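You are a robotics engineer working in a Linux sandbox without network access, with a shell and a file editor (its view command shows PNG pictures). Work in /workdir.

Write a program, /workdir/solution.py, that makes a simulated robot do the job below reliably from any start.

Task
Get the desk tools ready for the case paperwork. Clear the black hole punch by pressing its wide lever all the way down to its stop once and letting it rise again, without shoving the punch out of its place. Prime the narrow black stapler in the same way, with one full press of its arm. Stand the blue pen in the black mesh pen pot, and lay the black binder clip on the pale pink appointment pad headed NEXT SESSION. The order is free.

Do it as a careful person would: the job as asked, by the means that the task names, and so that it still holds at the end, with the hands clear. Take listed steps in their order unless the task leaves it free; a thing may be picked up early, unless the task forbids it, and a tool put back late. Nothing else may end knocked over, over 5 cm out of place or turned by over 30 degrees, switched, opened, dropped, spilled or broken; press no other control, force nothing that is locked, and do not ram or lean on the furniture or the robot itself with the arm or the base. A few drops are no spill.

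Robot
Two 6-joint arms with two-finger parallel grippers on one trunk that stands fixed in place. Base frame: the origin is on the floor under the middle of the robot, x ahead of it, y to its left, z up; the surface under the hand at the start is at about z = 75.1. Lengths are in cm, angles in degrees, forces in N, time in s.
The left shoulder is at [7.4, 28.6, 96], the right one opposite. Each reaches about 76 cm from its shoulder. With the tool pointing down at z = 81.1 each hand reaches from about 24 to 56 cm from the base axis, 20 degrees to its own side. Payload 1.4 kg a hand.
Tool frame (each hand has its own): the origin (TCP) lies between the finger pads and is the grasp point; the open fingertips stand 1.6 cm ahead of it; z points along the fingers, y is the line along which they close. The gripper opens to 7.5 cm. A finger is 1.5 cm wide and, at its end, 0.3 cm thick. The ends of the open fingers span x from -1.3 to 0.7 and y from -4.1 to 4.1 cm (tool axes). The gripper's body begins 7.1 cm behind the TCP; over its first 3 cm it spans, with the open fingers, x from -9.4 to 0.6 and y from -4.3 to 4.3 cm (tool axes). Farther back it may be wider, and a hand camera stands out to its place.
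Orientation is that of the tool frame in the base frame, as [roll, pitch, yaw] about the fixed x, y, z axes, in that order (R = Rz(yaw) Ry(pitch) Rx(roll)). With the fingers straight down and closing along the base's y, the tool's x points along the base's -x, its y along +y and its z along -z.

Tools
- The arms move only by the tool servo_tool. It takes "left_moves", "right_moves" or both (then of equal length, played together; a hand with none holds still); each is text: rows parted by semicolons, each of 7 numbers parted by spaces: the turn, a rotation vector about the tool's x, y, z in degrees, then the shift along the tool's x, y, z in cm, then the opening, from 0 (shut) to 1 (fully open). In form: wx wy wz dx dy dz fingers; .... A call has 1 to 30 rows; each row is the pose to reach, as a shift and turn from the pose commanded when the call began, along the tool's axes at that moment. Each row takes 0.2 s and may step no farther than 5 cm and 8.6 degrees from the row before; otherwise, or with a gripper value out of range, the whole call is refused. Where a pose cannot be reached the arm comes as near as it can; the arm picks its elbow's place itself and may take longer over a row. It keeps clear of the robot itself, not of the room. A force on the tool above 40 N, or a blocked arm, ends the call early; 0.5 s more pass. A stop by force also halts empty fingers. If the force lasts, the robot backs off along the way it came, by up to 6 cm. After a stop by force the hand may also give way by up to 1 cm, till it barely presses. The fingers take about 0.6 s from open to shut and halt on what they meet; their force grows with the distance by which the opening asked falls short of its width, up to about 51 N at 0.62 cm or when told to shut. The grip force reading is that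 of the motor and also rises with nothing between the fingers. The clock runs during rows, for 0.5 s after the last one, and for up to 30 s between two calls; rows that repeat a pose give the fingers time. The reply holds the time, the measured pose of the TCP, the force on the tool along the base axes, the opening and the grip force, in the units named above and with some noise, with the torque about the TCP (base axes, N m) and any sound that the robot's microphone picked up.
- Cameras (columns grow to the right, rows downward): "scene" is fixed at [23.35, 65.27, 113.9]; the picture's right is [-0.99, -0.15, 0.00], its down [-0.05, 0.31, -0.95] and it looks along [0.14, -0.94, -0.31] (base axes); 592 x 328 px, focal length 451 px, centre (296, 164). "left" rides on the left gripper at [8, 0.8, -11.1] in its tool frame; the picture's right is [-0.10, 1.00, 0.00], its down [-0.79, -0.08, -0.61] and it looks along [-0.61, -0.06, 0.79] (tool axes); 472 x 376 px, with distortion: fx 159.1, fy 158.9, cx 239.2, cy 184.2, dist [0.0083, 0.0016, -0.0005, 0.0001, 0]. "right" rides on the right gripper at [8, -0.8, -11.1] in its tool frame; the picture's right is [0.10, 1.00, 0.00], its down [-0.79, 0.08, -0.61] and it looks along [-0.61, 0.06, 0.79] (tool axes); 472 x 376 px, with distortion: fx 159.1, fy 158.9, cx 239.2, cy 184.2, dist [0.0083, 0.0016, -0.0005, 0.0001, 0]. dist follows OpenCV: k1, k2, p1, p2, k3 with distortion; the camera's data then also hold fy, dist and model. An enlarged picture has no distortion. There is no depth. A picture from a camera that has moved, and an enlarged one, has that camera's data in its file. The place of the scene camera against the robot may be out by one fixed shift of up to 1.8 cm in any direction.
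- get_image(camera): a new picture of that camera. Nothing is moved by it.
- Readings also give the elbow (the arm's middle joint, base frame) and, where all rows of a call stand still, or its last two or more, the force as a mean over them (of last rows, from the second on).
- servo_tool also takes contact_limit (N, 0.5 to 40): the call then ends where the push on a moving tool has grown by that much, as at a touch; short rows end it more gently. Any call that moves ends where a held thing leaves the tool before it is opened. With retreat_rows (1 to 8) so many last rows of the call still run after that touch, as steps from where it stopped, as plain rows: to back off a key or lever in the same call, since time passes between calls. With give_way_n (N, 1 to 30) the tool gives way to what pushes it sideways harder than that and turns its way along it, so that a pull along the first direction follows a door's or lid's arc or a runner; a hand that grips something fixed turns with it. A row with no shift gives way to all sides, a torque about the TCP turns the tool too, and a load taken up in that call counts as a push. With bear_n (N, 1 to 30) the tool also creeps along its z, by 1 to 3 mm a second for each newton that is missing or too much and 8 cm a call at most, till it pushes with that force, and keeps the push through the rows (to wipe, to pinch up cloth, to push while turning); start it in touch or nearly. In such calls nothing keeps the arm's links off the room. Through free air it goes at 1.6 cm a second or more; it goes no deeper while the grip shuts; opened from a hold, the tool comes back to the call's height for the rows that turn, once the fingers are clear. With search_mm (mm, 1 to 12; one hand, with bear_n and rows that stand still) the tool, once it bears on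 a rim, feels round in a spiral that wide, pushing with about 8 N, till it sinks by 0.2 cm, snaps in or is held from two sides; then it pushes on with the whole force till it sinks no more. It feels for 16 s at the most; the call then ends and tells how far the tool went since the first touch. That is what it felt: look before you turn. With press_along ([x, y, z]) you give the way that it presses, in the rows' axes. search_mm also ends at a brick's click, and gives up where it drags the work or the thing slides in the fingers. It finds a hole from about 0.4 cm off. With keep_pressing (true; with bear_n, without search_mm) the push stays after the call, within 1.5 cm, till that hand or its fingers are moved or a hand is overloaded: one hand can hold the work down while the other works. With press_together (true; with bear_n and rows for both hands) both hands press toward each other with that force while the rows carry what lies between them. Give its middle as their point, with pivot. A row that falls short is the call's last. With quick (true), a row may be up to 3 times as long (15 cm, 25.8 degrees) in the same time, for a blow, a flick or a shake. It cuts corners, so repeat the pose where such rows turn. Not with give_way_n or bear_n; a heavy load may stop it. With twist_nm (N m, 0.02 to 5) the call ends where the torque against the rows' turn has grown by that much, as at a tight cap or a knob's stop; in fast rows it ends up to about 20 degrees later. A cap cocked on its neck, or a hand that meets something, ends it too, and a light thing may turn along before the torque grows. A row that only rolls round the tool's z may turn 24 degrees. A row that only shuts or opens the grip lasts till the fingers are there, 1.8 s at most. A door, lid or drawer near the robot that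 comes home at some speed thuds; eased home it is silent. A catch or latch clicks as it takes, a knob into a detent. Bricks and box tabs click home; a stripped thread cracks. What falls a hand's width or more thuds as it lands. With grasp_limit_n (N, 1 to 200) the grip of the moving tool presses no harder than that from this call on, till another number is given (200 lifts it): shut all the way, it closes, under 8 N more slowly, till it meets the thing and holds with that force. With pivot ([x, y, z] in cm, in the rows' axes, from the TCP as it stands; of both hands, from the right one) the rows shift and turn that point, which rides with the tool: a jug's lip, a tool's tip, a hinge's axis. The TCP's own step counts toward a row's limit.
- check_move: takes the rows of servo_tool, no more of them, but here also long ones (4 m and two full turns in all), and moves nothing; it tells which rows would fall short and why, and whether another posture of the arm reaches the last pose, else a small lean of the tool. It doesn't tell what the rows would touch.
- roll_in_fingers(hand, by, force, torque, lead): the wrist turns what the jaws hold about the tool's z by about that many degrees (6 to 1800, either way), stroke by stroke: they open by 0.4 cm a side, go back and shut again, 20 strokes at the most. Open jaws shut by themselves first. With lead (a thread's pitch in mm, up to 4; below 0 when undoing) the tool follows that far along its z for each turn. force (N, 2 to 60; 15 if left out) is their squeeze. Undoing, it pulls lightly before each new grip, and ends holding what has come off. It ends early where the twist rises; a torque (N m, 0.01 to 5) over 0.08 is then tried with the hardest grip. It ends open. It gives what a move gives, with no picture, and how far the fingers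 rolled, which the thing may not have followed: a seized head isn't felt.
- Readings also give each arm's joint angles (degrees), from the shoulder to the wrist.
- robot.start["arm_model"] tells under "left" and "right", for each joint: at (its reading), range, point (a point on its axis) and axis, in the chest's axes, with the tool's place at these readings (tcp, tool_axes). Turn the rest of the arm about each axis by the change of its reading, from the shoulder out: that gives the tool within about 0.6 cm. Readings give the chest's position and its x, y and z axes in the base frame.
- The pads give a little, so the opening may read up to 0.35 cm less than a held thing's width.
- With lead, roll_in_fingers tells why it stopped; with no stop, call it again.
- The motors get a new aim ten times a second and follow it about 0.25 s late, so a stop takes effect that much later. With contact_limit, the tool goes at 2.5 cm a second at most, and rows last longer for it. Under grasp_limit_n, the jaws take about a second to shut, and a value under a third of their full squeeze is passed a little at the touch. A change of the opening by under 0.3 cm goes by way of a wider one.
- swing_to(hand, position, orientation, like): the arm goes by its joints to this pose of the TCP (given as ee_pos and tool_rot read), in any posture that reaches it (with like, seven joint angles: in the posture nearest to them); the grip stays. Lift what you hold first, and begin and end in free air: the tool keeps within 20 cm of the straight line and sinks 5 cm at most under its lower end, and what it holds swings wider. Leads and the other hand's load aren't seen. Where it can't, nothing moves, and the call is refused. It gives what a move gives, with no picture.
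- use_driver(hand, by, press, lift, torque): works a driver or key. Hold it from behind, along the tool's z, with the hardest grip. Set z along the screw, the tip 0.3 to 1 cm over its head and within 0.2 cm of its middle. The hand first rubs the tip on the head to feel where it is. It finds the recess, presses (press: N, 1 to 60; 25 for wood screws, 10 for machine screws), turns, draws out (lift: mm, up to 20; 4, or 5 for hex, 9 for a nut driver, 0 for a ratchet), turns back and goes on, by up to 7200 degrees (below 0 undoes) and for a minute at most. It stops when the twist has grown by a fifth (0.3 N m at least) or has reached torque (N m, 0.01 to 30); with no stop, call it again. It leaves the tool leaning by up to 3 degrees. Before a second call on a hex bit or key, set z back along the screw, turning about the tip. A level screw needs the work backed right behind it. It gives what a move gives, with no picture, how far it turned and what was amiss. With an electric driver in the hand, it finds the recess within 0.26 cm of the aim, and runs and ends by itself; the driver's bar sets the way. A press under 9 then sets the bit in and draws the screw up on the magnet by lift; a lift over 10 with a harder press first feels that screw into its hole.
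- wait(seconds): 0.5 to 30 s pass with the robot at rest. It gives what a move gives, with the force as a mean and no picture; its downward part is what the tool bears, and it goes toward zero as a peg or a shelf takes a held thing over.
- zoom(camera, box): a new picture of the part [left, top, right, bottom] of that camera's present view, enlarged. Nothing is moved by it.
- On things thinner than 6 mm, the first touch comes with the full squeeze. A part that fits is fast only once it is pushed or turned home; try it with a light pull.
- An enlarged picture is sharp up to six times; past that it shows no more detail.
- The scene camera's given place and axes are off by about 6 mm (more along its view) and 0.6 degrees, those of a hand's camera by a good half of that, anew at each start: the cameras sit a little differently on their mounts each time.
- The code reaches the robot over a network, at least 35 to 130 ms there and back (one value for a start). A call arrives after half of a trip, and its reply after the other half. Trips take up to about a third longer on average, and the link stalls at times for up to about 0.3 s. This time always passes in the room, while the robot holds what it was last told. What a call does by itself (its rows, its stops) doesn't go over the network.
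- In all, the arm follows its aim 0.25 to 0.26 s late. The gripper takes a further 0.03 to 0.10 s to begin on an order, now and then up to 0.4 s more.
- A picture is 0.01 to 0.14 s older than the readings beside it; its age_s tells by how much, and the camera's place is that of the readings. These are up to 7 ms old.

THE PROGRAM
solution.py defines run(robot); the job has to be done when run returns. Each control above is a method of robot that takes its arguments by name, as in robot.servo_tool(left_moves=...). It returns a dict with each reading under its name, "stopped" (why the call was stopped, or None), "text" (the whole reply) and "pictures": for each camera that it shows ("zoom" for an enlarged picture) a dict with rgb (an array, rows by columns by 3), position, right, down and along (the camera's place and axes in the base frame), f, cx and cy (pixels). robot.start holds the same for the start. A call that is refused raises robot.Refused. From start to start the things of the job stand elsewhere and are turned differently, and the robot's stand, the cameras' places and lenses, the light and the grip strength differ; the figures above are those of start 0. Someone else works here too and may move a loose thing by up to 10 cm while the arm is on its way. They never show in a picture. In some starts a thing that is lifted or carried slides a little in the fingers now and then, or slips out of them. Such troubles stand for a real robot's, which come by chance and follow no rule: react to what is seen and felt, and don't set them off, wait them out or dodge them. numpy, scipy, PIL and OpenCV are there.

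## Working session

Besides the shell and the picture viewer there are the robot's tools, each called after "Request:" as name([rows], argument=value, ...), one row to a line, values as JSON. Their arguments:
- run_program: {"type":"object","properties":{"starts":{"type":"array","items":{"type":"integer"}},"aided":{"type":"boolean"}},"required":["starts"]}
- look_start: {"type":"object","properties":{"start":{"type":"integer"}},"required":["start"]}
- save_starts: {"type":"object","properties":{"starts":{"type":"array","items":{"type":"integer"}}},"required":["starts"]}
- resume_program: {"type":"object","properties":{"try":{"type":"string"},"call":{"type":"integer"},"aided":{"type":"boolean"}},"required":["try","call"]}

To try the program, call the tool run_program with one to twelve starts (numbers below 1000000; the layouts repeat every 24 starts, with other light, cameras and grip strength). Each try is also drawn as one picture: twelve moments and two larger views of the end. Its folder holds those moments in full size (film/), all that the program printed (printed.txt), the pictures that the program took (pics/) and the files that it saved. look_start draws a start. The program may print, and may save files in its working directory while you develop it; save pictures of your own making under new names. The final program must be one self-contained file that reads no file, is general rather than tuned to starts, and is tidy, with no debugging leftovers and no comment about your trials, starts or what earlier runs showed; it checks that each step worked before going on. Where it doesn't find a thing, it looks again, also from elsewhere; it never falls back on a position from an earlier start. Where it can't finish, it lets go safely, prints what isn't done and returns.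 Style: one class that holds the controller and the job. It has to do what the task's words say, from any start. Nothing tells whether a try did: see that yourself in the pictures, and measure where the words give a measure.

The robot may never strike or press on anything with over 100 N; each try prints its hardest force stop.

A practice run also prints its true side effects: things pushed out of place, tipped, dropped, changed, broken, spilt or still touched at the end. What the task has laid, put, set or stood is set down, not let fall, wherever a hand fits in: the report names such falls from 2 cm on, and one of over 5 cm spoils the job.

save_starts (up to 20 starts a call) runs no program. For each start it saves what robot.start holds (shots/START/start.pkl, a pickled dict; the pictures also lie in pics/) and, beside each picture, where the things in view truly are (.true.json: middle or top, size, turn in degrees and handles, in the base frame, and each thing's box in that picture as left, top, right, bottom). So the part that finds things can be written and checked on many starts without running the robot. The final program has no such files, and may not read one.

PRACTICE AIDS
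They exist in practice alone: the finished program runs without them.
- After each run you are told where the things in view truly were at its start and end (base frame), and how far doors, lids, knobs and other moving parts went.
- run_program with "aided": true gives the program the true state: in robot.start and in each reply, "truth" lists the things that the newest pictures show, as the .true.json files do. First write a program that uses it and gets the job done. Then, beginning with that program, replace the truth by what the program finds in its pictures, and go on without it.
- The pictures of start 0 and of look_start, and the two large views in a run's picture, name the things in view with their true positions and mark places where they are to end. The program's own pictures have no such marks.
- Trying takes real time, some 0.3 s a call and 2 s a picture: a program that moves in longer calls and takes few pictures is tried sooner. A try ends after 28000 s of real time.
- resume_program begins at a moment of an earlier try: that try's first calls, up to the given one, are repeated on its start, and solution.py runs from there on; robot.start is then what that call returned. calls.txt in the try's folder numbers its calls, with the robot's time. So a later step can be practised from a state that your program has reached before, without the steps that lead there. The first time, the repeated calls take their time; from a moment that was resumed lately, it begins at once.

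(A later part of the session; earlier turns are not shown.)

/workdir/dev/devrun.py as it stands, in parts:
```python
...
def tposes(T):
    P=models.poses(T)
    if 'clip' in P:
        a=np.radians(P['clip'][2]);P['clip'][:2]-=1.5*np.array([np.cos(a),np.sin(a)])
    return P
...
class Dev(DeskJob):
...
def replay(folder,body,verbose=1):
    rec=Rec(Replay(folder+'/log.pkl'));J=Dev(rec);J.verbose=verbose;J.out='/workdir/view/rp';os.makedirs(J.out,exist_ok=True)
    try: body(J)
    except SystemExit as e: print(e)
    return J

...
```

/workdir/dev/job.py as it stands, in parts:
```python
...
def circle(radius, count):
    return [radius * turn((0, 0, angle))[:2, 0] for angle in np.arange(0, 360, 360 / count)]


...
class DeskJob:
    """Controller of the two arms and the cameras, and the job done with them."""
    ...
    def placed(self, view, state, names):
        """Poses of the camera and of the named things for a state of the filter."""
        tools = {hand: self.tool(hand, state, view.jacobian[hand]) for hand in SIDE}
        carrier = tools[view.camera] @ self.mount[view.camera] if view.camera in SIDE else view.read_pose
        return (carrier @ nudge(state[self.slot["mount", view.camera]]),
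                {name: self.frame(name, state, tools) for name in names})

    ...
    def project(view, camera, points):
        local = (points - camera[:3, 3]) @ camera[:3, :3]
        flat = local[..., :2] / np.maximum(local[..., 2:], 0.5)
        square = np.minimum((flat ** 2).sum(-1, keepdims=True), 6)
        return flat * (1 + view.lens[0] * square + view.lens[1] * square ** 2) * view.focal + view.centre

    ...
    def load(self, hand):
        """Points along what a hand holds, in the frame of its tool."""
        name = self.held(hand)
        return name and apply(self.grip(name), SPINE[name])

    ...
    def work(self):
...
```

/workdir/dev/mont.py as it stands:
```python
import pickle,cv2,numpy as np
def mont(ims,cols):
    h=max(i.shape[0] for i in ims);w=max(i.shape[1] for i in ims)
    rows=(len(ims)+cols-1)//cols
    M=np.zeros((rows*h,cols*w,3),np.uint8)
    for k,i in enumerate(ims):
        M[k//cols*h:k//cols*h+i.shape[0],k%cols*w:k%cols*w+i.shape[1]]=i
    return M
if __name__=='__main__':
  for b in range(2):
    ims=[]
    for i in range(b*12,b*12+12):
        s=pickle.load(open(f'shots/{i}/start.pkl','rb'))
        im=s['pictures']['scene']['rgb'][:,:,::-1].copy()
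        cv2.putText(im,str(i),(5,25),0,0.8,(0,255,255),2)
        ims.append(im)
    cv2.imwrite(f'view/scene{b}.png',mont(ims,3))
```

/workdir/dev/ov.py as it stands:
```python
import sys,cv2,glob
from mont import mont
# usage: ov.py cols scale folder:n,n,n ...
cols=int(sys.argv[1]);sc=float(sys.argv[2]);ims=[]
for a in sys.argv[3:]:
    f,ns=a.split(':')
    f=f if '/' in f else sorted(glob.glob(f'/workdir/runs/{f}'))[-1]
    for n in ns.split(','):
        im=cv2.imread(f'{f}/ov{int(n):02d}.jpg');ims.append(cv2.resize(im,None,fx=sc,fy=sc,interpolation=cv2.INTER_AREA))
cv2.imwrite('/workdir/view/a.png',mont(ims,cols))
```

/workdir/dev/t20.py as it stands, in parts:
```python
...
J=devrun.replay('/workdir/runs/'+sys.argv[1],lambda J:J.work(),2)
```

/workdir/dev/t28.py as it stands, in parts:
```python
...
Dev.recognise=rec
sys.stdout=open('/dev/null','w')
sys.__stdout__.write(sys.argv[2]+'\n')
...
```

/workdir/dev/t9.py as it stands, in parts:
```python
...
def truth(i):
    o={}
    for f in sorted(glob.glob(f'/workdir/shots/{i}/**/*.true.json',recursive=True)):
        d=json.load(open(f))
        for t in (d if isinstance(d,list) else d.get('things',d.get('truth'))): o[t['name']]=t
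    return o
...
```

View /workdir/runs/017_start128/film.png

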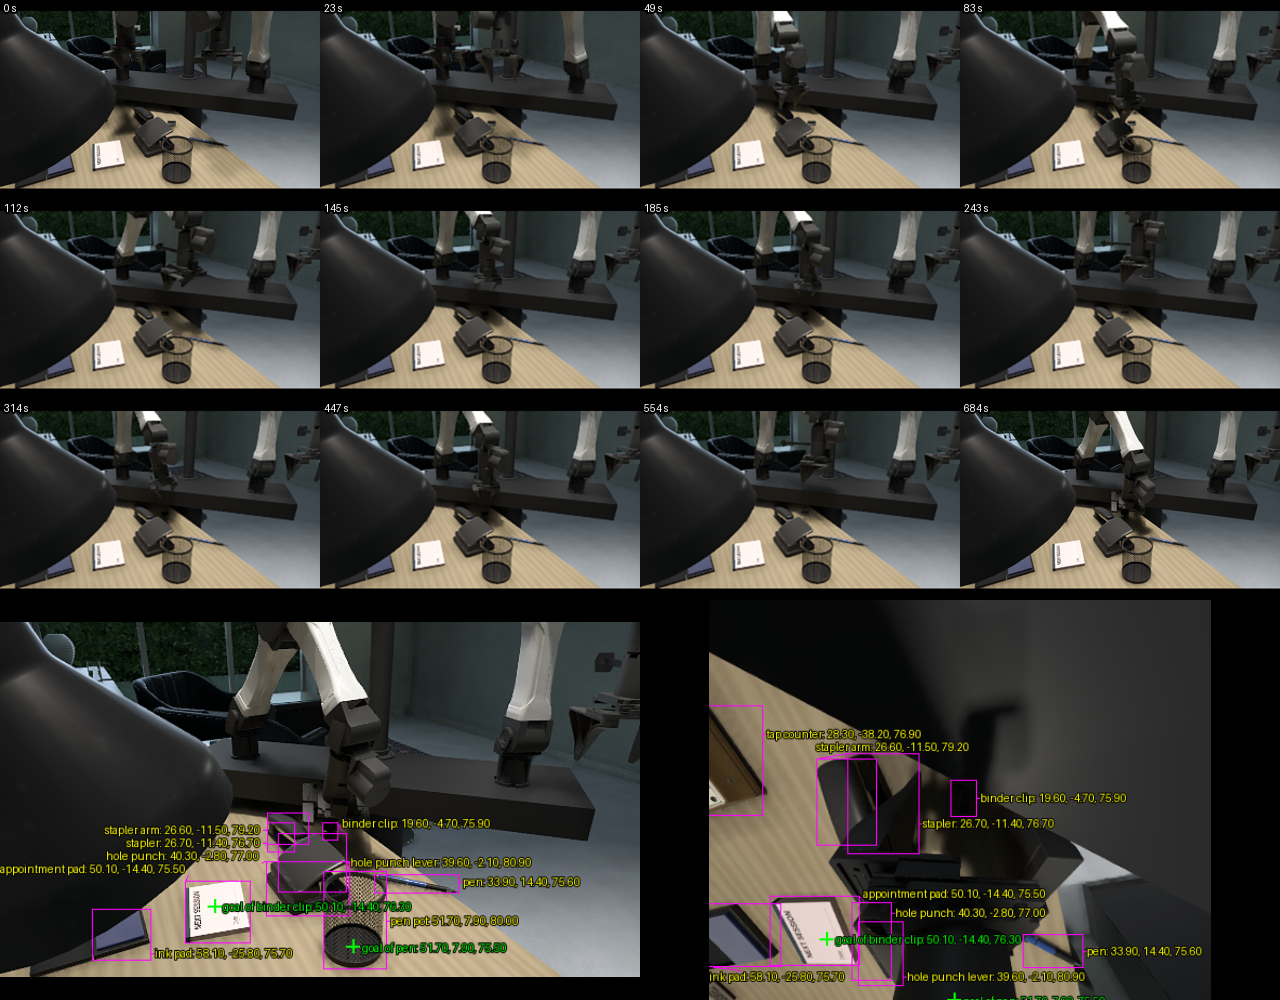

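```bash
cd /workdir/dev; python3 ov.py 4 0.42 '../runs/017_start128:22,23,24,25,30,31,35,36,37,38,56,62,63,75,76,82'; tail -75 ../runs/017_start128/log.txt | cut -c1-330 | head -50
```

```text
  pic158 c361 right f637: clip 1.00 [1.3 -0.8 -0]
  plan_pick clip right [19.46 -5.73 77.11] heading 20 pitch -10 lean -12 [ 57.  39. 107.  49.  93.  39.] 3.6s True
  pic159 c364 right f637: 
  pic160 c366 right f534: 
> find clip right c366
  pic161 c367 right f159: pad 1.00 [1.0 -1.0 -1]
  pic162 c371 right f159: punch 0.98 [1.3 -1.2 -1] | stapler 1.00 [1.3 -1.0 -1] | pad 1.00 [1.0 -1.0 -1] | pen 0.97 [1.4 -0.8 -0]
  pic163 c374 right f159: stapler 1.00 [1.3 -1.0 -1] | pad 1.00 [1.0 -1.0 -1] | pen 1.00 [1.4 -0.8 -0]
  pic164 c377 right f159: punch 0.97 [1.3 -1.2 -1] | stapler 1.00 [1.3 -1.0 -1] | pot 0.99 [1.4 -1.3 0]
  pic165 c378 right f637: clip 0.99 [1.3 -0.8 -1]
  plan_pick clip right [19.47 -5.72 77.11] heading 19 pitch -10 lean -12 [ 57.  39. 107.  49.  93.  39.] 3.7s True
  pic166 c381 right f637: 
> find clip right c381
  pic167 c382 right f159: stapler 1.00 [1.3 -1.0 -1]
  pic168 c384 right f159: punch 1.00 [1.3 -1.2 -1] | stapler 1.00 [1.3 -1.0 -1] | pad 1.00 [1.0 -1.0 -1] | pen 0.97 [1.4 -0.8 -0]
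  pic169 c387 right f159: stapler 1.00 [1.3 -1.0 -1] | pad 1.00 [1.0 -1.0 -1] | pen 1.00 [1.4 -0.8 -0]
  pic170 c390 right f159: punch 1.00 [1.3 -1.2 -1] | stapler 1.00 [1.3 -1.0 -1] | pot 0.99 [1.4 -1.3 0]
  pic171 c391 right f637: clip 1.00 [1.3 -0.8 -1]
Trouble: the clip is not found where it should be.
> recover c391
> clip_is_home c391
> pick clip c391
  plan_pick clip right [19.77 -5.79 76.97] heading 19 pitch -20 lean -6 [ 52.  44. 102.  54.  84.  33.] 3.9s False
  pic172 c394 right f637: clip 0.74 [1.1 -0.9 1]
  pic173 c397 right f525: 
> find clip right c397
  pic174 c398 right f159: stapler 0.85 [1.3 -1.0 -1] | pad 1.00 [1.0 -1.0 -1]
   c399 t666.2 right n18 at [19.79 -6.07 79.48] read [18.63, -5.77, 80.03] F [0.7, 0.4, 0.1] gap 7.5 stopped in row 3 (right hand): the arm was blocked (arm near the robot's body); the commanded pose is now the measured one
Trouble: the right hand is held up (stopped in row 3 (right hand): the arm was blocked (arm near the robot's body); the commanded pose is now the measured one).
> recover c399
Trouble: the right hand is held up (short of its aim).
> recover c400
Trouble: the right hand is held up (short of its aim).
> recover c401
Trouble: the right hand is held up (short of its aim).
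Trouble: the right hand is held up (short of its aim).
> recover c403
Trouble: the right hand is held up (short of its aim).
> recover c404
Trouble: the right hand is held up (short of its aim).
> pen_is_home c405
> pick pen c405
  plan_pick pen left [35.69 18.39 76.77] heading 86 pitch -10 lean 0 [  8.  28. 126.  25.  80.  94.] 0.5s True
Trouble: the right hand is held up (short of its aim).
> recover c406
Trouble: the right hand is held up (short of its aim).
> recover c407
Trouble: the right hand is held up (short of its aim).
> recover c408
Trouble: the right hand is held up (short of its aim).
```

View /workdir/view/a.png

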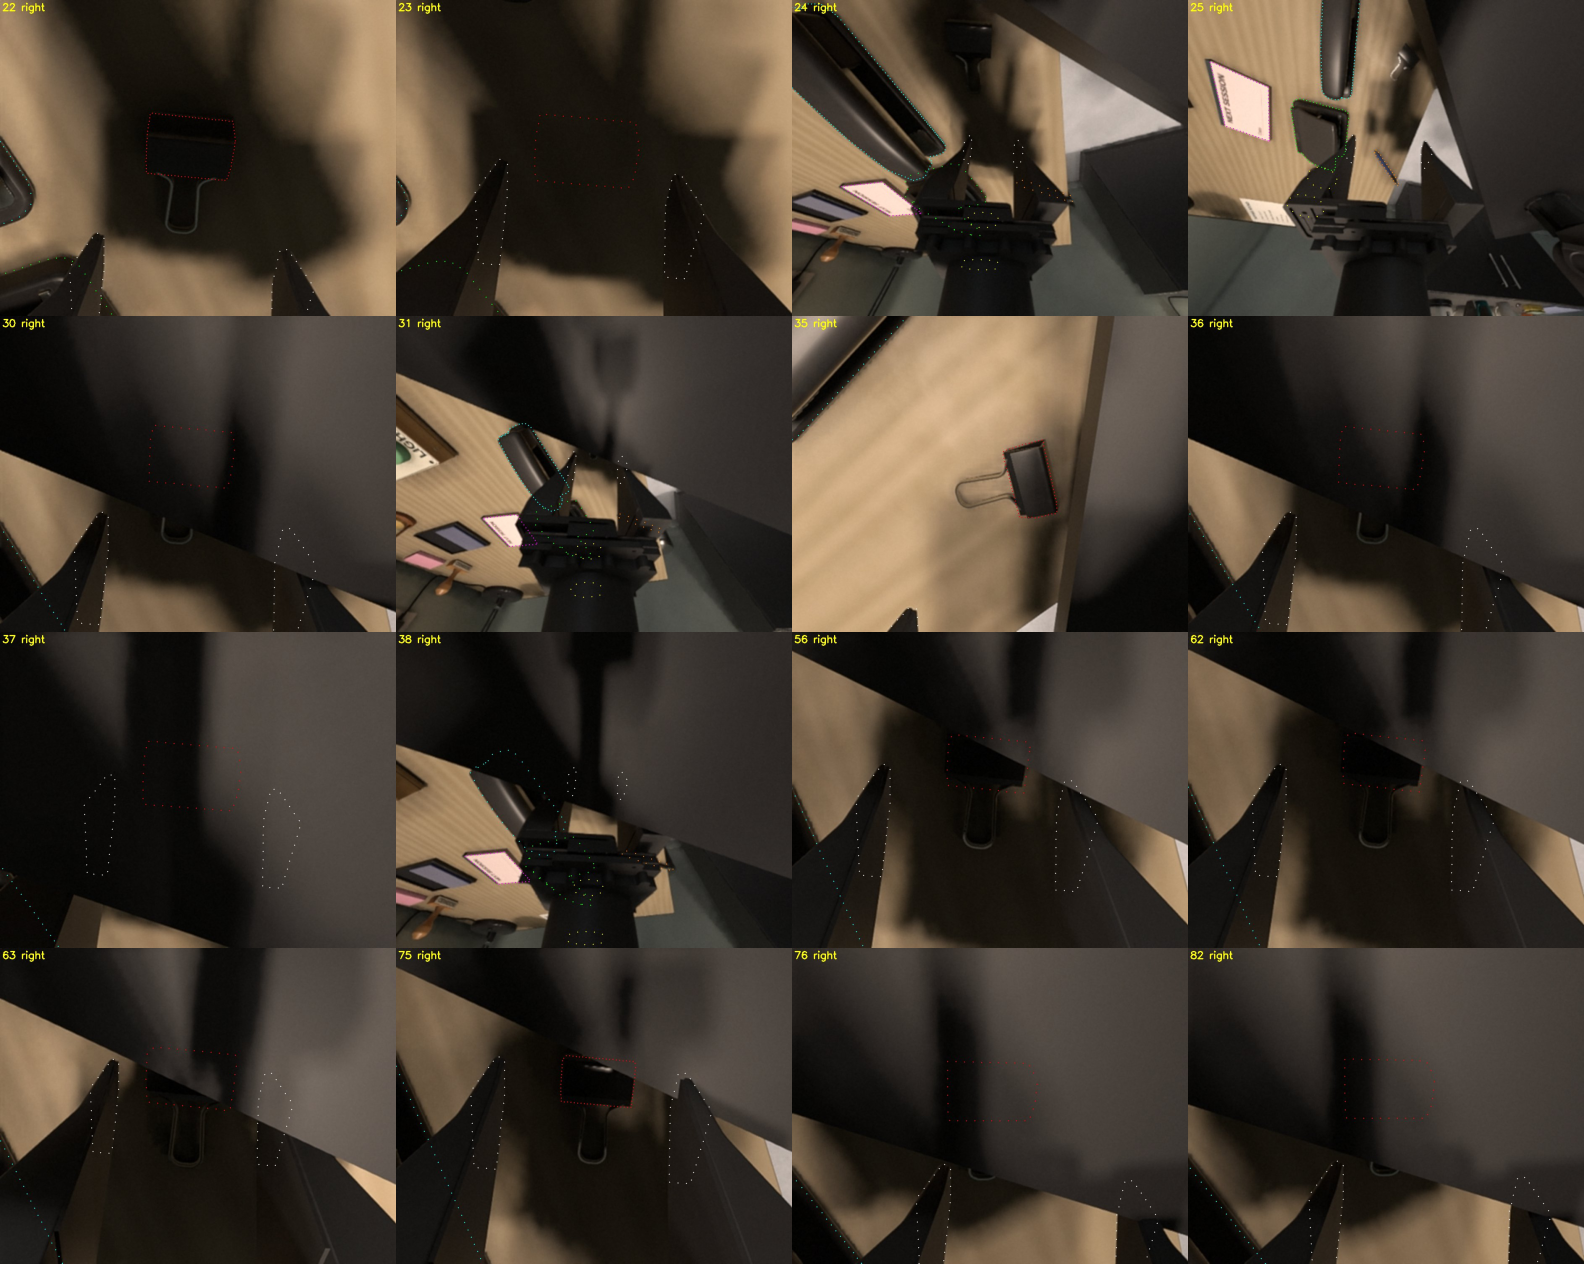

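```bash
cd /workdir/dev; cat calls.py; python3 - <<'E'
import pickle
s,L=pickle.load(open('../runs/017_start128/log.pkl','rb'))
for i in list(range(184,192))+list(range(393,403)):
    n,k,r=L[i]
    print(i+1,n,r['right_ee_pos'],r['right_tool_rot'],r['right_joint angles'],r['right_finger_gap'],r['right_ft_force'],r['stopped'])
    if i in(189,398,399,400): print('   ',k,'\n   ',r['text'][:900])
E
```

```text
import sys,pickle,numpy as np
s,c=pickle.load(open(f'/workdir/runs/{sys.argv[1]}/log.pkl','rb'))
for i in range(int(sys.argv[2])-1,min(int(sys.argv[3]),len(c))):
    n,k,r=c[i]
    T={t['name']:t for t in r.get('truth',[]) or []}
    tt=' '.join(f"{m[:4]}{T[m]['centre']}" for m in sys.argv[4:] for m in [{'clip':'binder clip'}.get(m,m)] if m in T)
    if n!='servo_tool': print(i+1,n,k.get('camera'),tt);continue
    h='left' if 'left_moves' in k else 'right';rows=k[h+'_moves'].split(';')
    print(i+1,f"t{r['clock']}",h[0],len(rows),np.round([float(x) for x in rows[-1].split()],1).tolist(),r[h+'_ee_pos'],'J',np.delete(r[h+'_joint angles'],2).round().tolist(),'F',r[h+'_ft_force'],'gap',r[h+'_finger_gap'],r['stopped'] or '',tt,[l for l in r['text'].split('\n') if any(w in l for w in('sound','short','reach','heard','left the','note'))])
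185 servo_tool [18.11, -5.86, 87.6] [-171.8, -24.1, -164.7] [53.3, 33.6, 0.0, 94.5, 76.1, 82.2, 34.5] 4.78 [0.0, -2.4, 10.3] None
186 servo_tool [18.05, -5.79, 87.44] [-171.6, -24.2, -165.2] [53.3, 33.8, 0.0, 94.7, 75.8, 82.1, 35.0] 4.78 [2.3, 0.8, 18.0] None
187 servo_tool [18.0, -5.74, 87.28] [-171.6, -24.5, -165.6] [53.2, 34.2, 0.0, 94.7, 75.7, 81.7, 35.2] 4.78 [3.6, 1.4, 24.9] None
188 servo_tool [17.99, -5.72, 87.13] [-171.4, -24.9, -165.6] [53.3, 34.7, 0.0, 94.4, 75.8, 81.7, 35.1] 4.78 [2.3, -1.0, 31.5] NoneTraceback (most recent call last):
  File "<stdin>", line 5, in <module>
KeyError: 'right_ee_pos'
```

```bash
cd /workdir/dev; cat t29.py; cat par.sh; ls; cat plans.sh
```

```text
# tolerant replay: servo calls are all taken in order; pictures are matched by kind and camera
import sys,devrun
from devrun import *
folder=sys.argv[2]
start,calls=pickle.load(open(f'/workdir/runs/{folder}/log.pkl','rb'))
rec=Rec(Replay(f'/workdir/runs/{folder}/log.pkl'));J=Dev(rec);J.verbose=int(sys.argv[1]);J.out='/workdir/view/rp'
class R:
    start=start;Refused=Exception;log=[];truth=rec.truth
    def get_image(s,camera): return s.pic('get_image',camera,None)
    def zoom(s,camera,box): return s.pic('zoom',camera,box)
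    def pic(s,kind,camera,box):
        c=[(0 if box is None else np.abs(np.subtract(k['box'],box)).sum(),j,r) for j,(n,k,r) in enumerate(s.group) if n==kind and k['camera']==camera]
        c=c or [(0,j,{'pictures':{'zoom':r['pictures'][camera]}}) for j,(n,k,r) in enumerate(s.group) if n=='get_image' and k['camera']==camera]
        return min(c)[2]
J.robot=R()
i=0;out=[];rel=None
def true(n):
    t=rec.truth[{'clip':'binder clip','pot':'pen pot'}.get(n,n)];return np.array(t.get('centre') or t.get('top'))
while i<len(calls):
    n,k,rep=calls[i]
    if n=='servo_tool':
        rec.note(rep);h='left' if 'left_moves' in k else 'right';g0=J.gap(h);b=J.read_pose[h];J.take_reading(rep)
        a,c=gap_between(b,J.read_pose[h]);J.loosen_play(h,a+c/3);i+=1;J.robot.log=[0]*i
        if g0>2 and 0.6<J.gap(h)<1.4:
            t=J.tool(h);f=J.frame('pen');J.put('pen',f,h,np.zeros(6));out.append(f'tipz {apply(t,(0,0,TIP))[2]-DESK:.1f}')
        if g0<1.4 and J.gap(h)>2 and J.held(h): J.forget('pen');out.append(f'rel {rel}')
        if g0>4 and 2.8<J.gap(h)<3.6: J.forget('clip')
        if J.held(h): rel=((apply(J.frame('pen'),(0,0,.5))-J.frame('pot')[:3,3])-(true('pen')-np.r_[true('pot')[:2],DESK])).round(1)
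        continue
    j=i
    while j<len(calls) and calls[j][0]!='servo_tool': rec.note(calls[j][2]);j+=1
    G=J.robot.group=calls[i:j];cams=[(n,k['camera']) for n,k,r in G];i=j
    holder=J.things['pen'].hand
    if holder and ('get_image',holder) in cams:
        w=[c for c in (OTHER[holder],'scene') if ('zoom',c) in cams]
        if w: J.look_closely(w[0],'pot')
        before=((apply(J.frame('pen'),(0,0,.5))-J.frame('pot')[:3,3])-(true('pen')-np.r_[true('pot')[:2],DESK])).round(1)
        DeskJob.look_at_held_pen(J,holder,*w)
        if w: out.append(f'hang {before}>{((apply(J.frame("pen"),(0,0,.5))-J.frame("pot")[:3,3])-(true("pen")-np.r_[true("pot")[:2],DESK])).round(1)}')
        continue
    cam=cams[0][1]
    if cams[0][0]=='zoom' and len(cams)>1 and cams[1][0]=='get_image' and i<45 and G[0][1]['box'][3]>150 and cam in SIDE: J.look_at_fingers(cam)
    if ('get_image',cam) in cams: J.look(cam,[n for n in J.missing() if n not in LOOSE or i<45 or (n=='pen' and true('pen')[2]<76)])
    else:
        v=J.develop(cam,G[0][2]['pictures']['zoom']);eye=J.placed(v,J.state,())[0]
        names=J.on_desk();n=min(names,key=lambda n:np.linalg.norm(J.project(v,eye,J.frame(n)[:3,3][None])[0]-v.size/2))
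        J.put(n,J.frame(n),spread=(0.6,0.6,0,0,0,6))
        if n not in J.learn(v,[n]) and n in LOOSE: J.forget(n)
    for n in LOOSE:
        if J.things[n].anchor is not None and J.things[n].lying and np.linalg.norm(J.frame(n)[:2,3]-true(n)[:2])>5.5: J.forget(n)
    if J.things['pen'].anchor is None and true('pen')[2]<76 and i>45:
        P=tposes(list(rec.truth.values()));J.put('pen',lying(*P['pen']),spread=(1.5,1.5,0,0,0,5))
sys.__stdout__.write(folder+' '+' '.join(out)+'\n')
#!/bin/bash
# par.sh script name dirs...
s=$1;n=$2;shift;shift
printf '%s\n' "$@" | OMP_NUM_THREADS=1 xargs -P2 -I{} python3 $s $n {}
__pycache__
build.sh
calib.pkl
calib.py
calls.py
devrun.py
errfit.py
exp1.py
job.py
kin.py
models.py
mont.py
ov.py
par.sh
plans.sh
rows0.pkl
rows12.pkl
sol_dev.py
sub.py
summ.py
t1.py
t10.py
t11.py
t2.py
t20.py
t21.py
t22.py
t23.py
t24.py
t25.py
t26.py
t27.py
t28.py
t29.py
t3.py
t4.py
t5.py
t6.py
t7.py
t8.py
t9.py
vis.py
(OMP_NUM_THREADS=1 python3 t9.py 0 12 > /tmp/a.txt &  OMP_NUM_THREADS=1 python3 t9.py 12 24 > /tmp/b.txt; wait); cat /tmp/a.txt /tmp/b.txt | grep -v "plan_press stapler" | sed 's/array//g; s/  */ /g; s/heading /h/; s/pitch /p/; s/lean /l/; s/plan_pick//; s/RuntimeError.*//; s/True//; s/False/STAGE/' | awk '/^layout/{printf "\n%s", $2; next} /press punch/{printf " %s", $3; next} {gsub(/\[[^]]*\] h/,"h"); gsub(/\[[^]]*\]/,""); printf " |%s",$0}' | sed 's/  */ /g'
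```

```bash
cd /workdir/dev; python3 - <<'E'
import pickle
s,L=pickle.load(open('../runs/017_start128/log.pkl','rb'))
for i in list(range(183,192))+list(range(391,403)):
    n,k,r=L[i]
    if n!='servo_tool': print(i+1,n);continue
    print(i+1,r['right_ee_pos'],r['right_tool_rot'],r['right_joint angles'],r['right_finger_gap'],r['right_ft_force'],r['right_ft_torque'],r['stopped'])
    if i in(189,398,399,400): print('   ',k['right_moves'][-120:],'\n   ',[l for l in r['text'].split('\n') if not l.startswith(('left_','right_','chest','clock'))])
E
cat t9.py
```

```text
184 [18.36, -5.88, 87.96] [-175.0, -18.6, -151.4] [56.3, 29.7, 0.0, 96.6, 72.5, 86.0, 26.2] 4.8 [-2.9, -3.1, -0.4] [0.05, -0.01, 0.06] None
185 [18.11, -5.86, 87.6] [-171.8, -24.1, -164.7] [53.3, 33.6, 0.0, 94.5, 76.1, 82.2, 34.5] 4.78 [0.0, -2.4, 10.3] [0.27, 0.09, 0.0] None
186 [18.05, -5.79, 87.44] [-171.6, -24.2, -165.2] [53.3, 33.8, 0.0, 94.7, 75.8, 82.1, 35.0] 4.78 [2.3, 0.8, 18.0] [0.45, 0.16, -0.04] None
187 [18.0, -5.74, 87.28] [-171.6, -24.5, -165.6] [53.2, 34.2, 0.0, 94.7, 75.7, 81.7, 35.2] 4.78 [3.6, 1.4, 24.9] [0.6, 0.21, -0.03] None
188 [17.99, -5.72, 87.13] [-171.4, -24.9, -165.6] [53.3, 34.7, 0.0, 94.4, 75.8, 81.7, 35.1] 4.78 [2.3, -1.0, 31.5] [0.82, 0.31, -0.17] None
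189 zoom
190 [18.34, -6.06, 86.36] [-171.0, -25.9, -165.6] [52.5, 36.3, 0.0, 94.4, 75.5, 81.8, 34.1] 4.8 [0.5, -2.8, 0.1] [0.04, -0.05, 0.03] stopped in row 5 (right hand): the force on the tool passed its limit at 42 N (the readings are from after the stop) (hand on the robot's body); the commanded pose is now the measured one
    240 -3.687 1.008 5.830 0.640; 0.790 -3.890 -0.252 -3.872 1.058 6.121 0.640; 0.790 -3.890 -0.252 -3.872 1.058 6.121 0.640 
    ["right joints allow a turn about the tool's z of: [80.0, 0.0]", 'stops so far: 1, the hardest at 42 N', "stopped in row 5 (right hand): the force on the tool passed its limit at 42 N (the readings are from after the stop) (hand on the robot's body); the commanded pose is now the measured one"]
191 [18.01, -6.15, 91.12] [-170.4, -27.0, -165.7] [52.7, 32.8, 0.0, 89.1, 85.4, 81.6, 34.1] 4.8 [1.1, -0.5, -2.4] [0.01, -0.02, 0.06] None
192 [18.17, -5.57, 85.43] [169.0, -2.5, -161.9] [51.9, 11.0, 0.0, 123.7, 41.2, 79.5, 34.5] 4.8 [1.6, 2.9, -0.4] [0.02, 0.05, -0.01] None
392 [18.56, -6.02, 87.93] [-174.7, -18.6, -153.1] [55.6, 29.6, 0.0, 96.9, 72.4, 85.9, 27.1] 4.8 [-2.2, -3.7, 0.6] [-0.03, -0.02, 0.04] None
393 [18.81, -5.49, 85.68] [-171.3, -21.8, -165.7] [53.2, 35.1, 0.0, 95.7, 71.7, 83.6, 35.9] 4.8 [-1.8, -2.8, 1.5] [0.0, 0.07, 0.04] None
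394 zoom
395 [18.94, -5.35, 79.88] [-171.2, -20.8, -163.8] [53.9, 41.7, 0.0, 99.0, 61.2, 84.6, 35.0] 4.8 [0.0, -1.7, 2.1] [-0.01, 0.03, -0.05] None
396 [18.76, -5.58, 79.8] [-171.0, -21.0, -162.9] [54.1, 41.7, 0.0, 99.4, 61.1, 84.9, 34.4] 4.8 [-0.6, 0.3, 0.9] [0.0, 0.02, -0.04] None
397 zoom
398 get_image
399 [18.63, -5.77, 80.03] [-170.6, -21.6, -163.1] [54.1, 41.6, 0.0, 99.4, 61.9, 84.8, 34.4] 7.5 [0.7, 0.4, 0.1] [0.01, -0.01, 0.02] stopped in row 3 (right hand): the arm was blocked (arm near the robot's body); the commanded pose is now the measured one
    -1.619 -11.676 1.000; 1.449 -19.339 -40.203 6.079 -1.619 -11.676 1.000; 1.449 -19.339 -40.203 6.079 -1.619 -11.676 1.000 
    ["right joints allow a turn about the tool's z of: [30.0, 0.0]", 'stops so far: 2, the hardest at 42 N', "stopped in row 3 (right hand): the arm was blocked (arm near the robot's body); the commanded pose is now the measured one"]
400 [18.58, -5.8, 80.07] [-170.5, -21.7, -163.1] [54.2, 41.6, 0.0, 99.4, 62.1, 84.8, 34.4] 7.5 [-0.2, 0.4, -0.9] [0.02, 0.0, 0.01] None
     2.851 -1.148 -6.949 1.000; -0.115 0.136 -0.010 2.992 -1.207 -7.298 1.000; -0.115 0.136 -0.010 2.992 -1.207 -7.298 1.000 
    ["right hand out of reach, approached as far as the arm can: row 2 (row 2: the arm would meet the robot's body; short by 0.9 cm and 0.0 degrees)", "right joints allow a turn about the tool's z of: [30.0, 0.0]", 'stops so far: 2, the hardest at 42 N']
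401 [18.58, -5.8, 80.07] [-170.5, -21.7, -163.1] [54.2, 41.6, 0.0, 99.4, 62.1, 84.8, 34.4] 7.5 [-0.1, 0.4, -0.5] [-0.01, -0.03, -0.03] None
     2.863 -1.159 -6.941 1.000; -0.118 0.139 -0.010 3.005 -1.218 -7.290 1.000; -0.118 0.139 -0.010 3.005 -1.218 -7.290 1.000 
    ["right hand out of reach, approached as far as the arm can: row 1 (row 1: the arm would meet the robot's body; short by 0.3 cm and 0.0 degrees)", "right joints allow a turn about the tool's z of: [30.0, 0.0]", 'stops so far: 2, the hardest at 42 N']
402 [18.58, -5.8, 80.08] [-170.5, -21.7, -163.1] [54.2, 41.6, 0.0, 99.4, 62.1, 84.8, 34.4] 7.5 [0.4, -0.1, -0.4] [0.02, 0.0, -0.01] None
403 [18.58, -5.8, 80.08] [-170.5, -21.7, -163.1] [54.2, 41.6, 0.0, 99.4, 62.1, 84.8, 34.4] 7.5 [1.2, 0.6, -0.9] [-0.02, -0.05, 0.0] None
# offline planning test on all layouts with true poses
import sys
from devrun import *
import json,glob
def truth(i):
    o={}
    for f in sorted(glob.glob(f'/workdir/shots/{i}/**/*.true.json',recursive=True)):
        d=json.load(open(f))
        for t in (d if isinstance(d,list) else d.get('things',d.get('truth'))): o[t['name']]=t
    return o
os.chdir('/workdir')
for i in range(int(sys.argv[1]),int(sys.argv[2])):
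    s=pickle.load(open(f'shots/{i}/start.pkl','rb'));T=list(truth(i).values());P=tposes(T)
    J=Dev(Rec(SimpleNamespace(start=s,Refused=Exception)))
    for n in P: J.put(n,lying(*P[n]))
    c=J.cells[...,:2]-P['punch'][:2];u=c@np.array([-.707,.707])
    J.bare[:]=np.where(u<19,1,-1)
    for n in P: J.bare[J.box_distance(n,apply(np.linalg.inv(J.frame(n)),J.cells+(0,0,.5)))<1]=-1
    print('layout',i,{n:P[n].round() for n in('pen','pot','clip','pad') if n in P})
    for f,n in((J.plan_press,'stapler'),(J.plan_press,'punch'),(J.plan_pick,'clip'),(J.plan_pick,'pen')):
        try:
            h,g=f(n)
            if n in LOOSE and J.things[n].direct:
                c,T=J.plan_release(n,h,J.things[n].planned_grip);print('     release %.1f'%c,T[:3,3],'heading %.0f pitch %.0f'%(bearing(T[:3,1])-90,np.degrees(np.arcsin(-T[2,0]))))
        except Exception as e: print('  FAIL',n,repr(e))
```

```bash
cd /workdir/dev; cat > t30.py <<'E'
# where things were moved to by the other person (aided runs)
import pickle,glob,numpy as np,re
for f in sorted(glob.glob('../runs/*/log.pkl')):
    s,L=pickle.load(open(f,'rb'));last={};out=[]
    for i,r in enumerate([s]+[c[2] for c in L]):
        for t in r.get('truth') or []:
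            n=t['name'];c=t.get('centre')
            if c is None: continue
            c=np.array(c)
            if n in last and np.linalg.norm(c[:2]-last[n][0][:2])>1.5 and abs(c[2]-last[n][0][2])<0.15 and c[2]<(76.2 if n in('pen','binder clip') else 99):
                out.append(f'{n}@{last[n][2]}-{i} {last[n][0][:2]}->{c[:2]} d{np.linalg.norm(c[:2]-last[n][0][:2]):.1f} turn {last[n][1]}->{t.get("turn",t.get("yaw"))}')
            last[n]=c,t.get('turn',t.get('yaw')),i
    if out: print(f.split('/')[2],'; '.join(out))
E
python3 t30.py; python3 calls.py 017_start132 86 104 clip; grep -n -A14 "plan_pick clip" ../runs/017_start132/log.txt | sed -n 14,50p | cut -c1-200
```

```text
011_start1 binder clip@76-77 [31.8 -3.5]->[ 27.8 -11.5] d8.9 turn -57.0->-43.0
012_start53 binder clip@74-75 [33.2  0.6]->[29.9 -6.7] d8.0 turn -78.0->-56.0
013_start74 binder clip@77-78 [22.1 -6.4]->[30.5 -3.6] d8.9 turn -140.0->-149.0
013_start80 binder clip@71-72 [27.2  0.1]->[19.7 -6.2] d9.8 turn -73.0->-68.0
013_start82 pen@100-101 [30.3 -2. ]->[23.5 -9.1] d9.8 turn -135.0->-135.0
013_start85 binder clip@117-118 [44.4  5.9]->[39.6 -2.1] d9.3 turn -62.0->-62.0
015_start110 binder clip@75-76 [29.1 -5.6]->[34.6 -0.7] d7.4 turn -160.0->-170.0
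015_start112 pen@125-126 [46.  16.2]->[43.2 11.6] d5.4 turn 92.0->88.0
015_start114 binder clip@99-100 [27.  2.]->[26.2 -6.7] d8.7 turn -72.0->-61.0
016_start109 pen@122-123 [60.  19.2]->[53.1 15.3] d7.9 turn 64.0->63.0
016_start115 pen@88-89 [39.5 -5.2]->[45.6 -1.9] d6.9 turn 42.0->43.0
016_start116 binder clip@74-75 [36.4  4.5]->[44.5  7.7] d8.7 turn 126.0->123.0
016_start117 binder clip@69-70 [39.4  1.9]->[48.4  5.4] d9.7 turn -33.0->-33.0
016_start118 binder clip@75-76 [36.8  0.2]->[30.9 -6.1] d8.6 turn 14.0->2.0
017_start124 binder clip@76-77 [39.9  8.3]->[47.  14.4] d9.4 turn 132.0->131.0
017_start128 binder clip@77-78 [27.2  0.1]->[19.6 -4.7] d9.0 turn -73.0->-70.0
017_start132 binder clip@66-67 [32.7  5.8]->[29.1 -0.5] d7.3 turn 44.0->10.0
86 zoom right bind[29.1, -0.5, 75.9]
87 t140.0 r 20 [-0.1, 2.6, -78.8, 4.3, -5.3, 7.2, 0.6] [29.57, -2.01, 84.25] J [57.0, 30.0, 98.0, 48.0, 95.0, -45.0] F [2.9, 4.0, -0.7] gap 4.79  bind[29.1, -0.5, 75.9] []
88 t140.9 r 2 [0.4, -0.6, -0.9, 0.1, -0.1, -0.5, 0.6] [29.7, -2.03, 84.72] J [57.0, 29.0, 99.0, 48.0, 95.0, -47.0] F [1.0, 3.3, -1.1] gap 4.79  bind[29.1, -0.5, 75.9] []
89 zoom right bind[29.1, -0.5, 75.9]
90 t143.5 r 9 [-0.2, 0.1, 0.2, -0.0, 0.6, 5.4, 0.6] [29.82, -1.79, 80.08] J [57.0, 34.0, 103.0, 38.0, 95.0, -47.0] F [-0.7, -0.7, 1.2] gap 4.79  bind[29.1, -0.5, 75.9] []
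91 t144.5 r 2 [-0.7, 0.6, 0.2, 0.1, 0.4, 0.8, 0.6] [29.55, -2.09, 79.29] J [57.0, 35.0, 104.0, 37.0, 95.0, -46.0] F [-0.2, -1.5, 2.6] gap 4.79  bind[29.1, -0.5, 75.9] []
92 zoom right bind[29.1, -0.5, 75.9]
93 t145.6 r 2 [-0.3, 0.1, 0.0, 0.0, -0.0, 0.5, 0.6] [29.61, -2.11, 78.77] J [57.0, 36.0, 104.0, 36.0, 95.0, -46.0] F [0.2, -0.3, 1.1] gap 4.79  bind[29.1, -0.5, 75.9] []
94 t146.6 r 2 [-0.1, -0.0, 0.1, -0.1, 0.1, -0.0, 0.6] [29.54, -2.09, 78.75] J [57.0, 36.0, 104.0, 37.0, 95.0, -46.0] F [-0.6, -1.9, 1.1] gap 4.79  bind[29.1, -0.5, 75.9] []
95 t148.8 r 8 [-0.0, 0.0, 0.2, -0.1, 0.2, 2.1, 0.6] [29.67, -1.97, 77.08] J [57.0, 38.0, 104.0, 34.0, 95.0, -46.0] F [0.1, -1.6, 5.0] gap 4.79  bind[29.1, -0.5, 75.9] []
96 t150.3 r 5 [0.1, -0.2, -0.1, -0.0, 0.2, 0.4, 0.6] [29.63, -1.94, 77.07] J [57.0, 38.0, 104.0, 34.0, 95.0, -46.0] F [0.6, 1.9, 5.9] gap 4.79  bind[29.1, -0.5, 75.9] []
97 t151.5 r 3 [0.0, 0.0, 0.0, 0.0, -0.0, -0.4, 0.6] [29.63, -1.93, 77.09] J [57.0, 38.0, 104.0, 34.0, 95.0, -46.0] F [1.1, 1.3, 4.4] gap 4.79  bind[29.1, -0.5, 75.9] []
98 t153.2 r 3 [0.0, 0.0, 0.0, 0.0, 0.0, 0.0, 0.0] [29.43, -2.0, 77.0] J [57.0, 38.0, 105.0, 34.0, 95.0, -46.0] F [0.6, 0.0, 4.4] gap 3.18  bind[28.9, -0.4, 76.0] []
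99 t155.5 r 11 [0.0, 0.0, 0.0, 0.2, -0.7, -8.0, 0.0] [29.25, -2.49, 82.09] J [57.0, 31.0, 102.0, 44.0, 95.0, -46.0] F [1.3, 3.6, 0.9] gap 0.0 stopped in row 9 (right hand): the held thing left the tool; the commanded pose is now the measured one bind[28.8, -0.8, 75.9] ['stopped in row 9 (right hand): the held thing left the tool; the commanded pose is now the measured one']
100 t156.9 r 3 [0.0, 0.0, 0.0, 0.0, 0.0, 0.0, 0.3] [29.2, -2.46, 82.09] J [57.0, 32.0, 102.0, 44.0, 95.0, -46.0] F [-0.7, -1.4, 1.1] gap 2.48  bind[28.8, -0.8, 75.9] []
101 t159.6 r 11 [0.0, 0.0, 0.0, 0.2, -0.7, -8.0, 0.3] [29.01, -2.84, 89.11] J [57.0, 26.0, 94.0, 59.0, 95.0, -46.0] F [0.6, -0.5, -2.1] gap 2.48  bind[28.8, -0.8, 75.9] []
102 t163.4 r 14 [-5.7, 2.0, 50.6, -0.8, -0.1, -3.5, 1.0] [28.69, -1.8, 93.35] J [52.0, 32.0, 74.0, 75.0, 90.0, -2.0] F [-2.7, -2.6, -1.2] gap 7.49  bind[28.8, -0.8, 75.9] []
103 get_image right bind[28.8, -0.8, 75.9]
104 zoom right bind[28.8, -0.8, 75.9]
44-  pic30 c92 right f570: clip 0.92 [0.4 0.5 1]
45-77.19/4   lower c97 off [0.11 0.05 0.4 ] F [1.1, 1.3, 4.4]
46-   c99 t155.5 right n11 at [29.45 -2.2  82.2 ] read [29.25, -2.49, 82.09] F [1.3, 3.6, 0.9] gap 0.0 stopped in row 9 (right hand): the held thing left the tool; the commanded pose is now the measur
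47-Trouble: the right hand is held up (stopped in row 9 (right hand): the held thing left the tool; the commanded pose is now the measured one).
48-> recover c99
49-> find clip c101
50-  pic31 c103 right f159: punch 1.00 [0.6 0.3 -0] | stapler 0.99 [0.6 0.3 0] | pad 1.00 [0.8 0.7 0] | pen 0.81 [0.9 0.2 -0]
51-  pic32 c104 right f632: clip 0.92 [0.5 0.4 3]
52-> clip_is_home c104
53-> pick clip c104
54:  plan_pick clip right [29.67 -1.95 77.04] heading -255 pitch -5 lean 0 [ 57.  43.  96.  44.  94. -49.] 0.4s True
55-  pic33 c107 right f637: clip 0.96 [0.4 0.3 1]
56-  pic34 c109 right f565: clip 0.90 [0.4 0.3 1]
57-  lower c115 off [0.09 0.1  0.06] F [1.8, 1.7, 2.2]
58-  gap 3.11 grip [-0.2  -0.    1.94] angle -5 est [28.79 -1.07 82.62] true [28.3, -1.5, 82.5] 1
59-> lay_clip c117
60-  release_pose clip right [ 53.7  -11.52  78.07] heading 21 pitch 15 lean 0 [21. 60. 60. 45. 90.  0.] 0.0s True
61-  pic35 c121 right f338: pad 0.77 [0.9 0.6 0]
62-78.52/3   lower c126 off [-0.08  0.01  0.45] F [-5.5, -2.2, 3.3]
63-> clip_is_home c128
64-  pic36 c130 right f468: pad 0.74 [0.8 0.7 0] | clip 0.99 [0.6 0.4 1]
65-  pic37 c131 right f637: pad 0.72 [0.8 0.7 0] | clip 0.98 [0.6 0.4 1]
66-> pen_is_home c131
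67-> pick pen c131
68-  plan_pick pen left [48.3  11.28 76.79] heading -11 pitch 10 lean 0 [24. 54. 74. 42. 92. 12.] 8.3s False
```

```bash
cd /workdir/dev; cat t20.py; cat ov.py; cat sub.py; cat > t31.py <<'E'
# strict replay, keeps views with camera poses in the true frame (aided runs)
import sys,devrun
from devrun import *
V=[]
old=Dev.overlay
def ov(s,view,seen):
    cam,fr=s.placed(view,s.state,[n for n in('punch','stapler','pad') if s.things[n].anchor is not None])
    P=tposes(list(s.robot.truth.values()))
    V.append((s.npic,view.camera,view.rgb,cam,view.focal,view.lens,view.centre,{n:(fr[n][:2,3],P[n][:2]) for n in fr if n in P},view.read_pose));s.npic+=1
    if s.npic>int(sys.argv[2]): raise SystemExit
Dev.overlay=ov
sys.stdout=open('/dev/null','w')
replay('/workdir/runs/'+sys.argv[1],lambda J:J.work())
pickle.dump(V,open('/tmp/views_%s.pkl'%sys.argv[1],'wb'))
E
time OMP_NUM_THREADS=1 python3 t31.py 017_start128 84
```

```text
import sys,devrun
from devrun import *
J=devrun.replay('/workdir/runs/'+sys.argv[1],lambda J:J.work(),2)
import sys,cv2,glob
from mont import mont
# usage: ov.py cols scale folder:n,n,n ...
cols=int(sys.argv[1]);sc=float(sys.argv[2]);ims=[]
for a in sys.argv[3:]:
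    f,ns=a.split(':')
    f=f if '/' in f else sorted(glob.glob(f'/workdir/runs/{f}'))[-1]
    for n in ns.split(','):
        im=cv2.imread(f'{f}/ov{int(n):02d}.jpg');ims.append(cv2.resize(im,None,fx=sc,fy=sc,interpolation=cv2.INTER_AREA))
cv2.imwrite('/workdir/view/a.png',mont(ims,cols))
def sub(f,old,new,count=1):
    p='/workdir/src/'+f;s=open(p).read()
    assert s.count(old)>=1,('missing',f,old[:60])
    assert count!=1 or s.count(old)==1,('many',f,old[:60])
    open(p,'w').write(s.replace(old,new))
real	0m53.089s
user	0m50.954s
sys	0m0.287s
```

```bash
cd /workdir/dev; cat > t32.py <<'E'
import pickle,sys,numpy as np,cv2
from job import *
from mont import mont
V={v[0]:v for v in pickle.load(open('/tmp/views_017_start128.pkl','rb'))}
ims=[]
for i in (24,25,26,27,28,31,35,38,56):
    _,c,rgb,cam,f,lens,cen,P,rp=V[i];view=SimpleNamespace(focal=f,lens=lens,centre=cen)
    off=np.r_[np.mean([a-b for a,b in P.values()],0),0]
    im=cv2.resize((255*(rgb[:,:,::-1]/255)**0.6).astype(np.uint8),None,fx=1.2,fy=1.2)
    for (x,z),col in (((15.5,85),(0,0,255)),((15.5,78),(0,255,0))):
        pts=np.array([(x,y,z) for y in np.arange(-42,42,0.7)])+off
        pts=pts[(pts-cam[:3,3])@cam[:3,2]>2]
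        for p in DeskJob.project(view,cam,pts):
            if abs(p).max()<3000: cv2.circle(im,tuple(int(q) for q in (p+0.5)*1.2),1,col,-1)
    cv2.putText(im,f'{i}',(5,25),0,0.8,(0,255,255),2);ims.append(im);print(i,off.round(1),cam[:3,3].round(1),rp[:3,3].round(1))
cv2.imwrite('/workdir/view/a.png',mont(ims,3))
E
python3 t32.py
```

```text
24 [ 1.3 -1.1  0. ] [18.2 -4.4 89.6] [17.3 -3.4 89.9]
25 [ 1.2 -1.1  0. ] [ 22.2  -7.3 103.4] [ 21.2  -6.5 103.9]
26 [ 1.2 -1.1  0. ] [ 19.9  -4.1 103.7] [ 19.1  -3.2 104.3]
27 [ 1.2 -1.1  0. ] [ 26.   -9.  104.2] [ 25.   -8.3 104.8]
28 [ 1.2 -1.1  0. ] [ 23.    5.5 104.8] [ 21.6   4.8 104.3]
31 [ 1.2 -1.1  0. ] [12.7 -8.5 96.6] [12.  -7.8 96.9]
35 [ 1.2 -1.1  0. ] [ 19.4 -13.6 104.2] [ 18.4 -13.3 104.6]
38 [ 1.2 -1.1  0. ] [12.9 -9.  91.3] [12.2 -8.2 91.5]
56 [ 1.2 -1.1  0. ] [15.8 -6.5 98.1] [15.2 -5.5 98.4]
```

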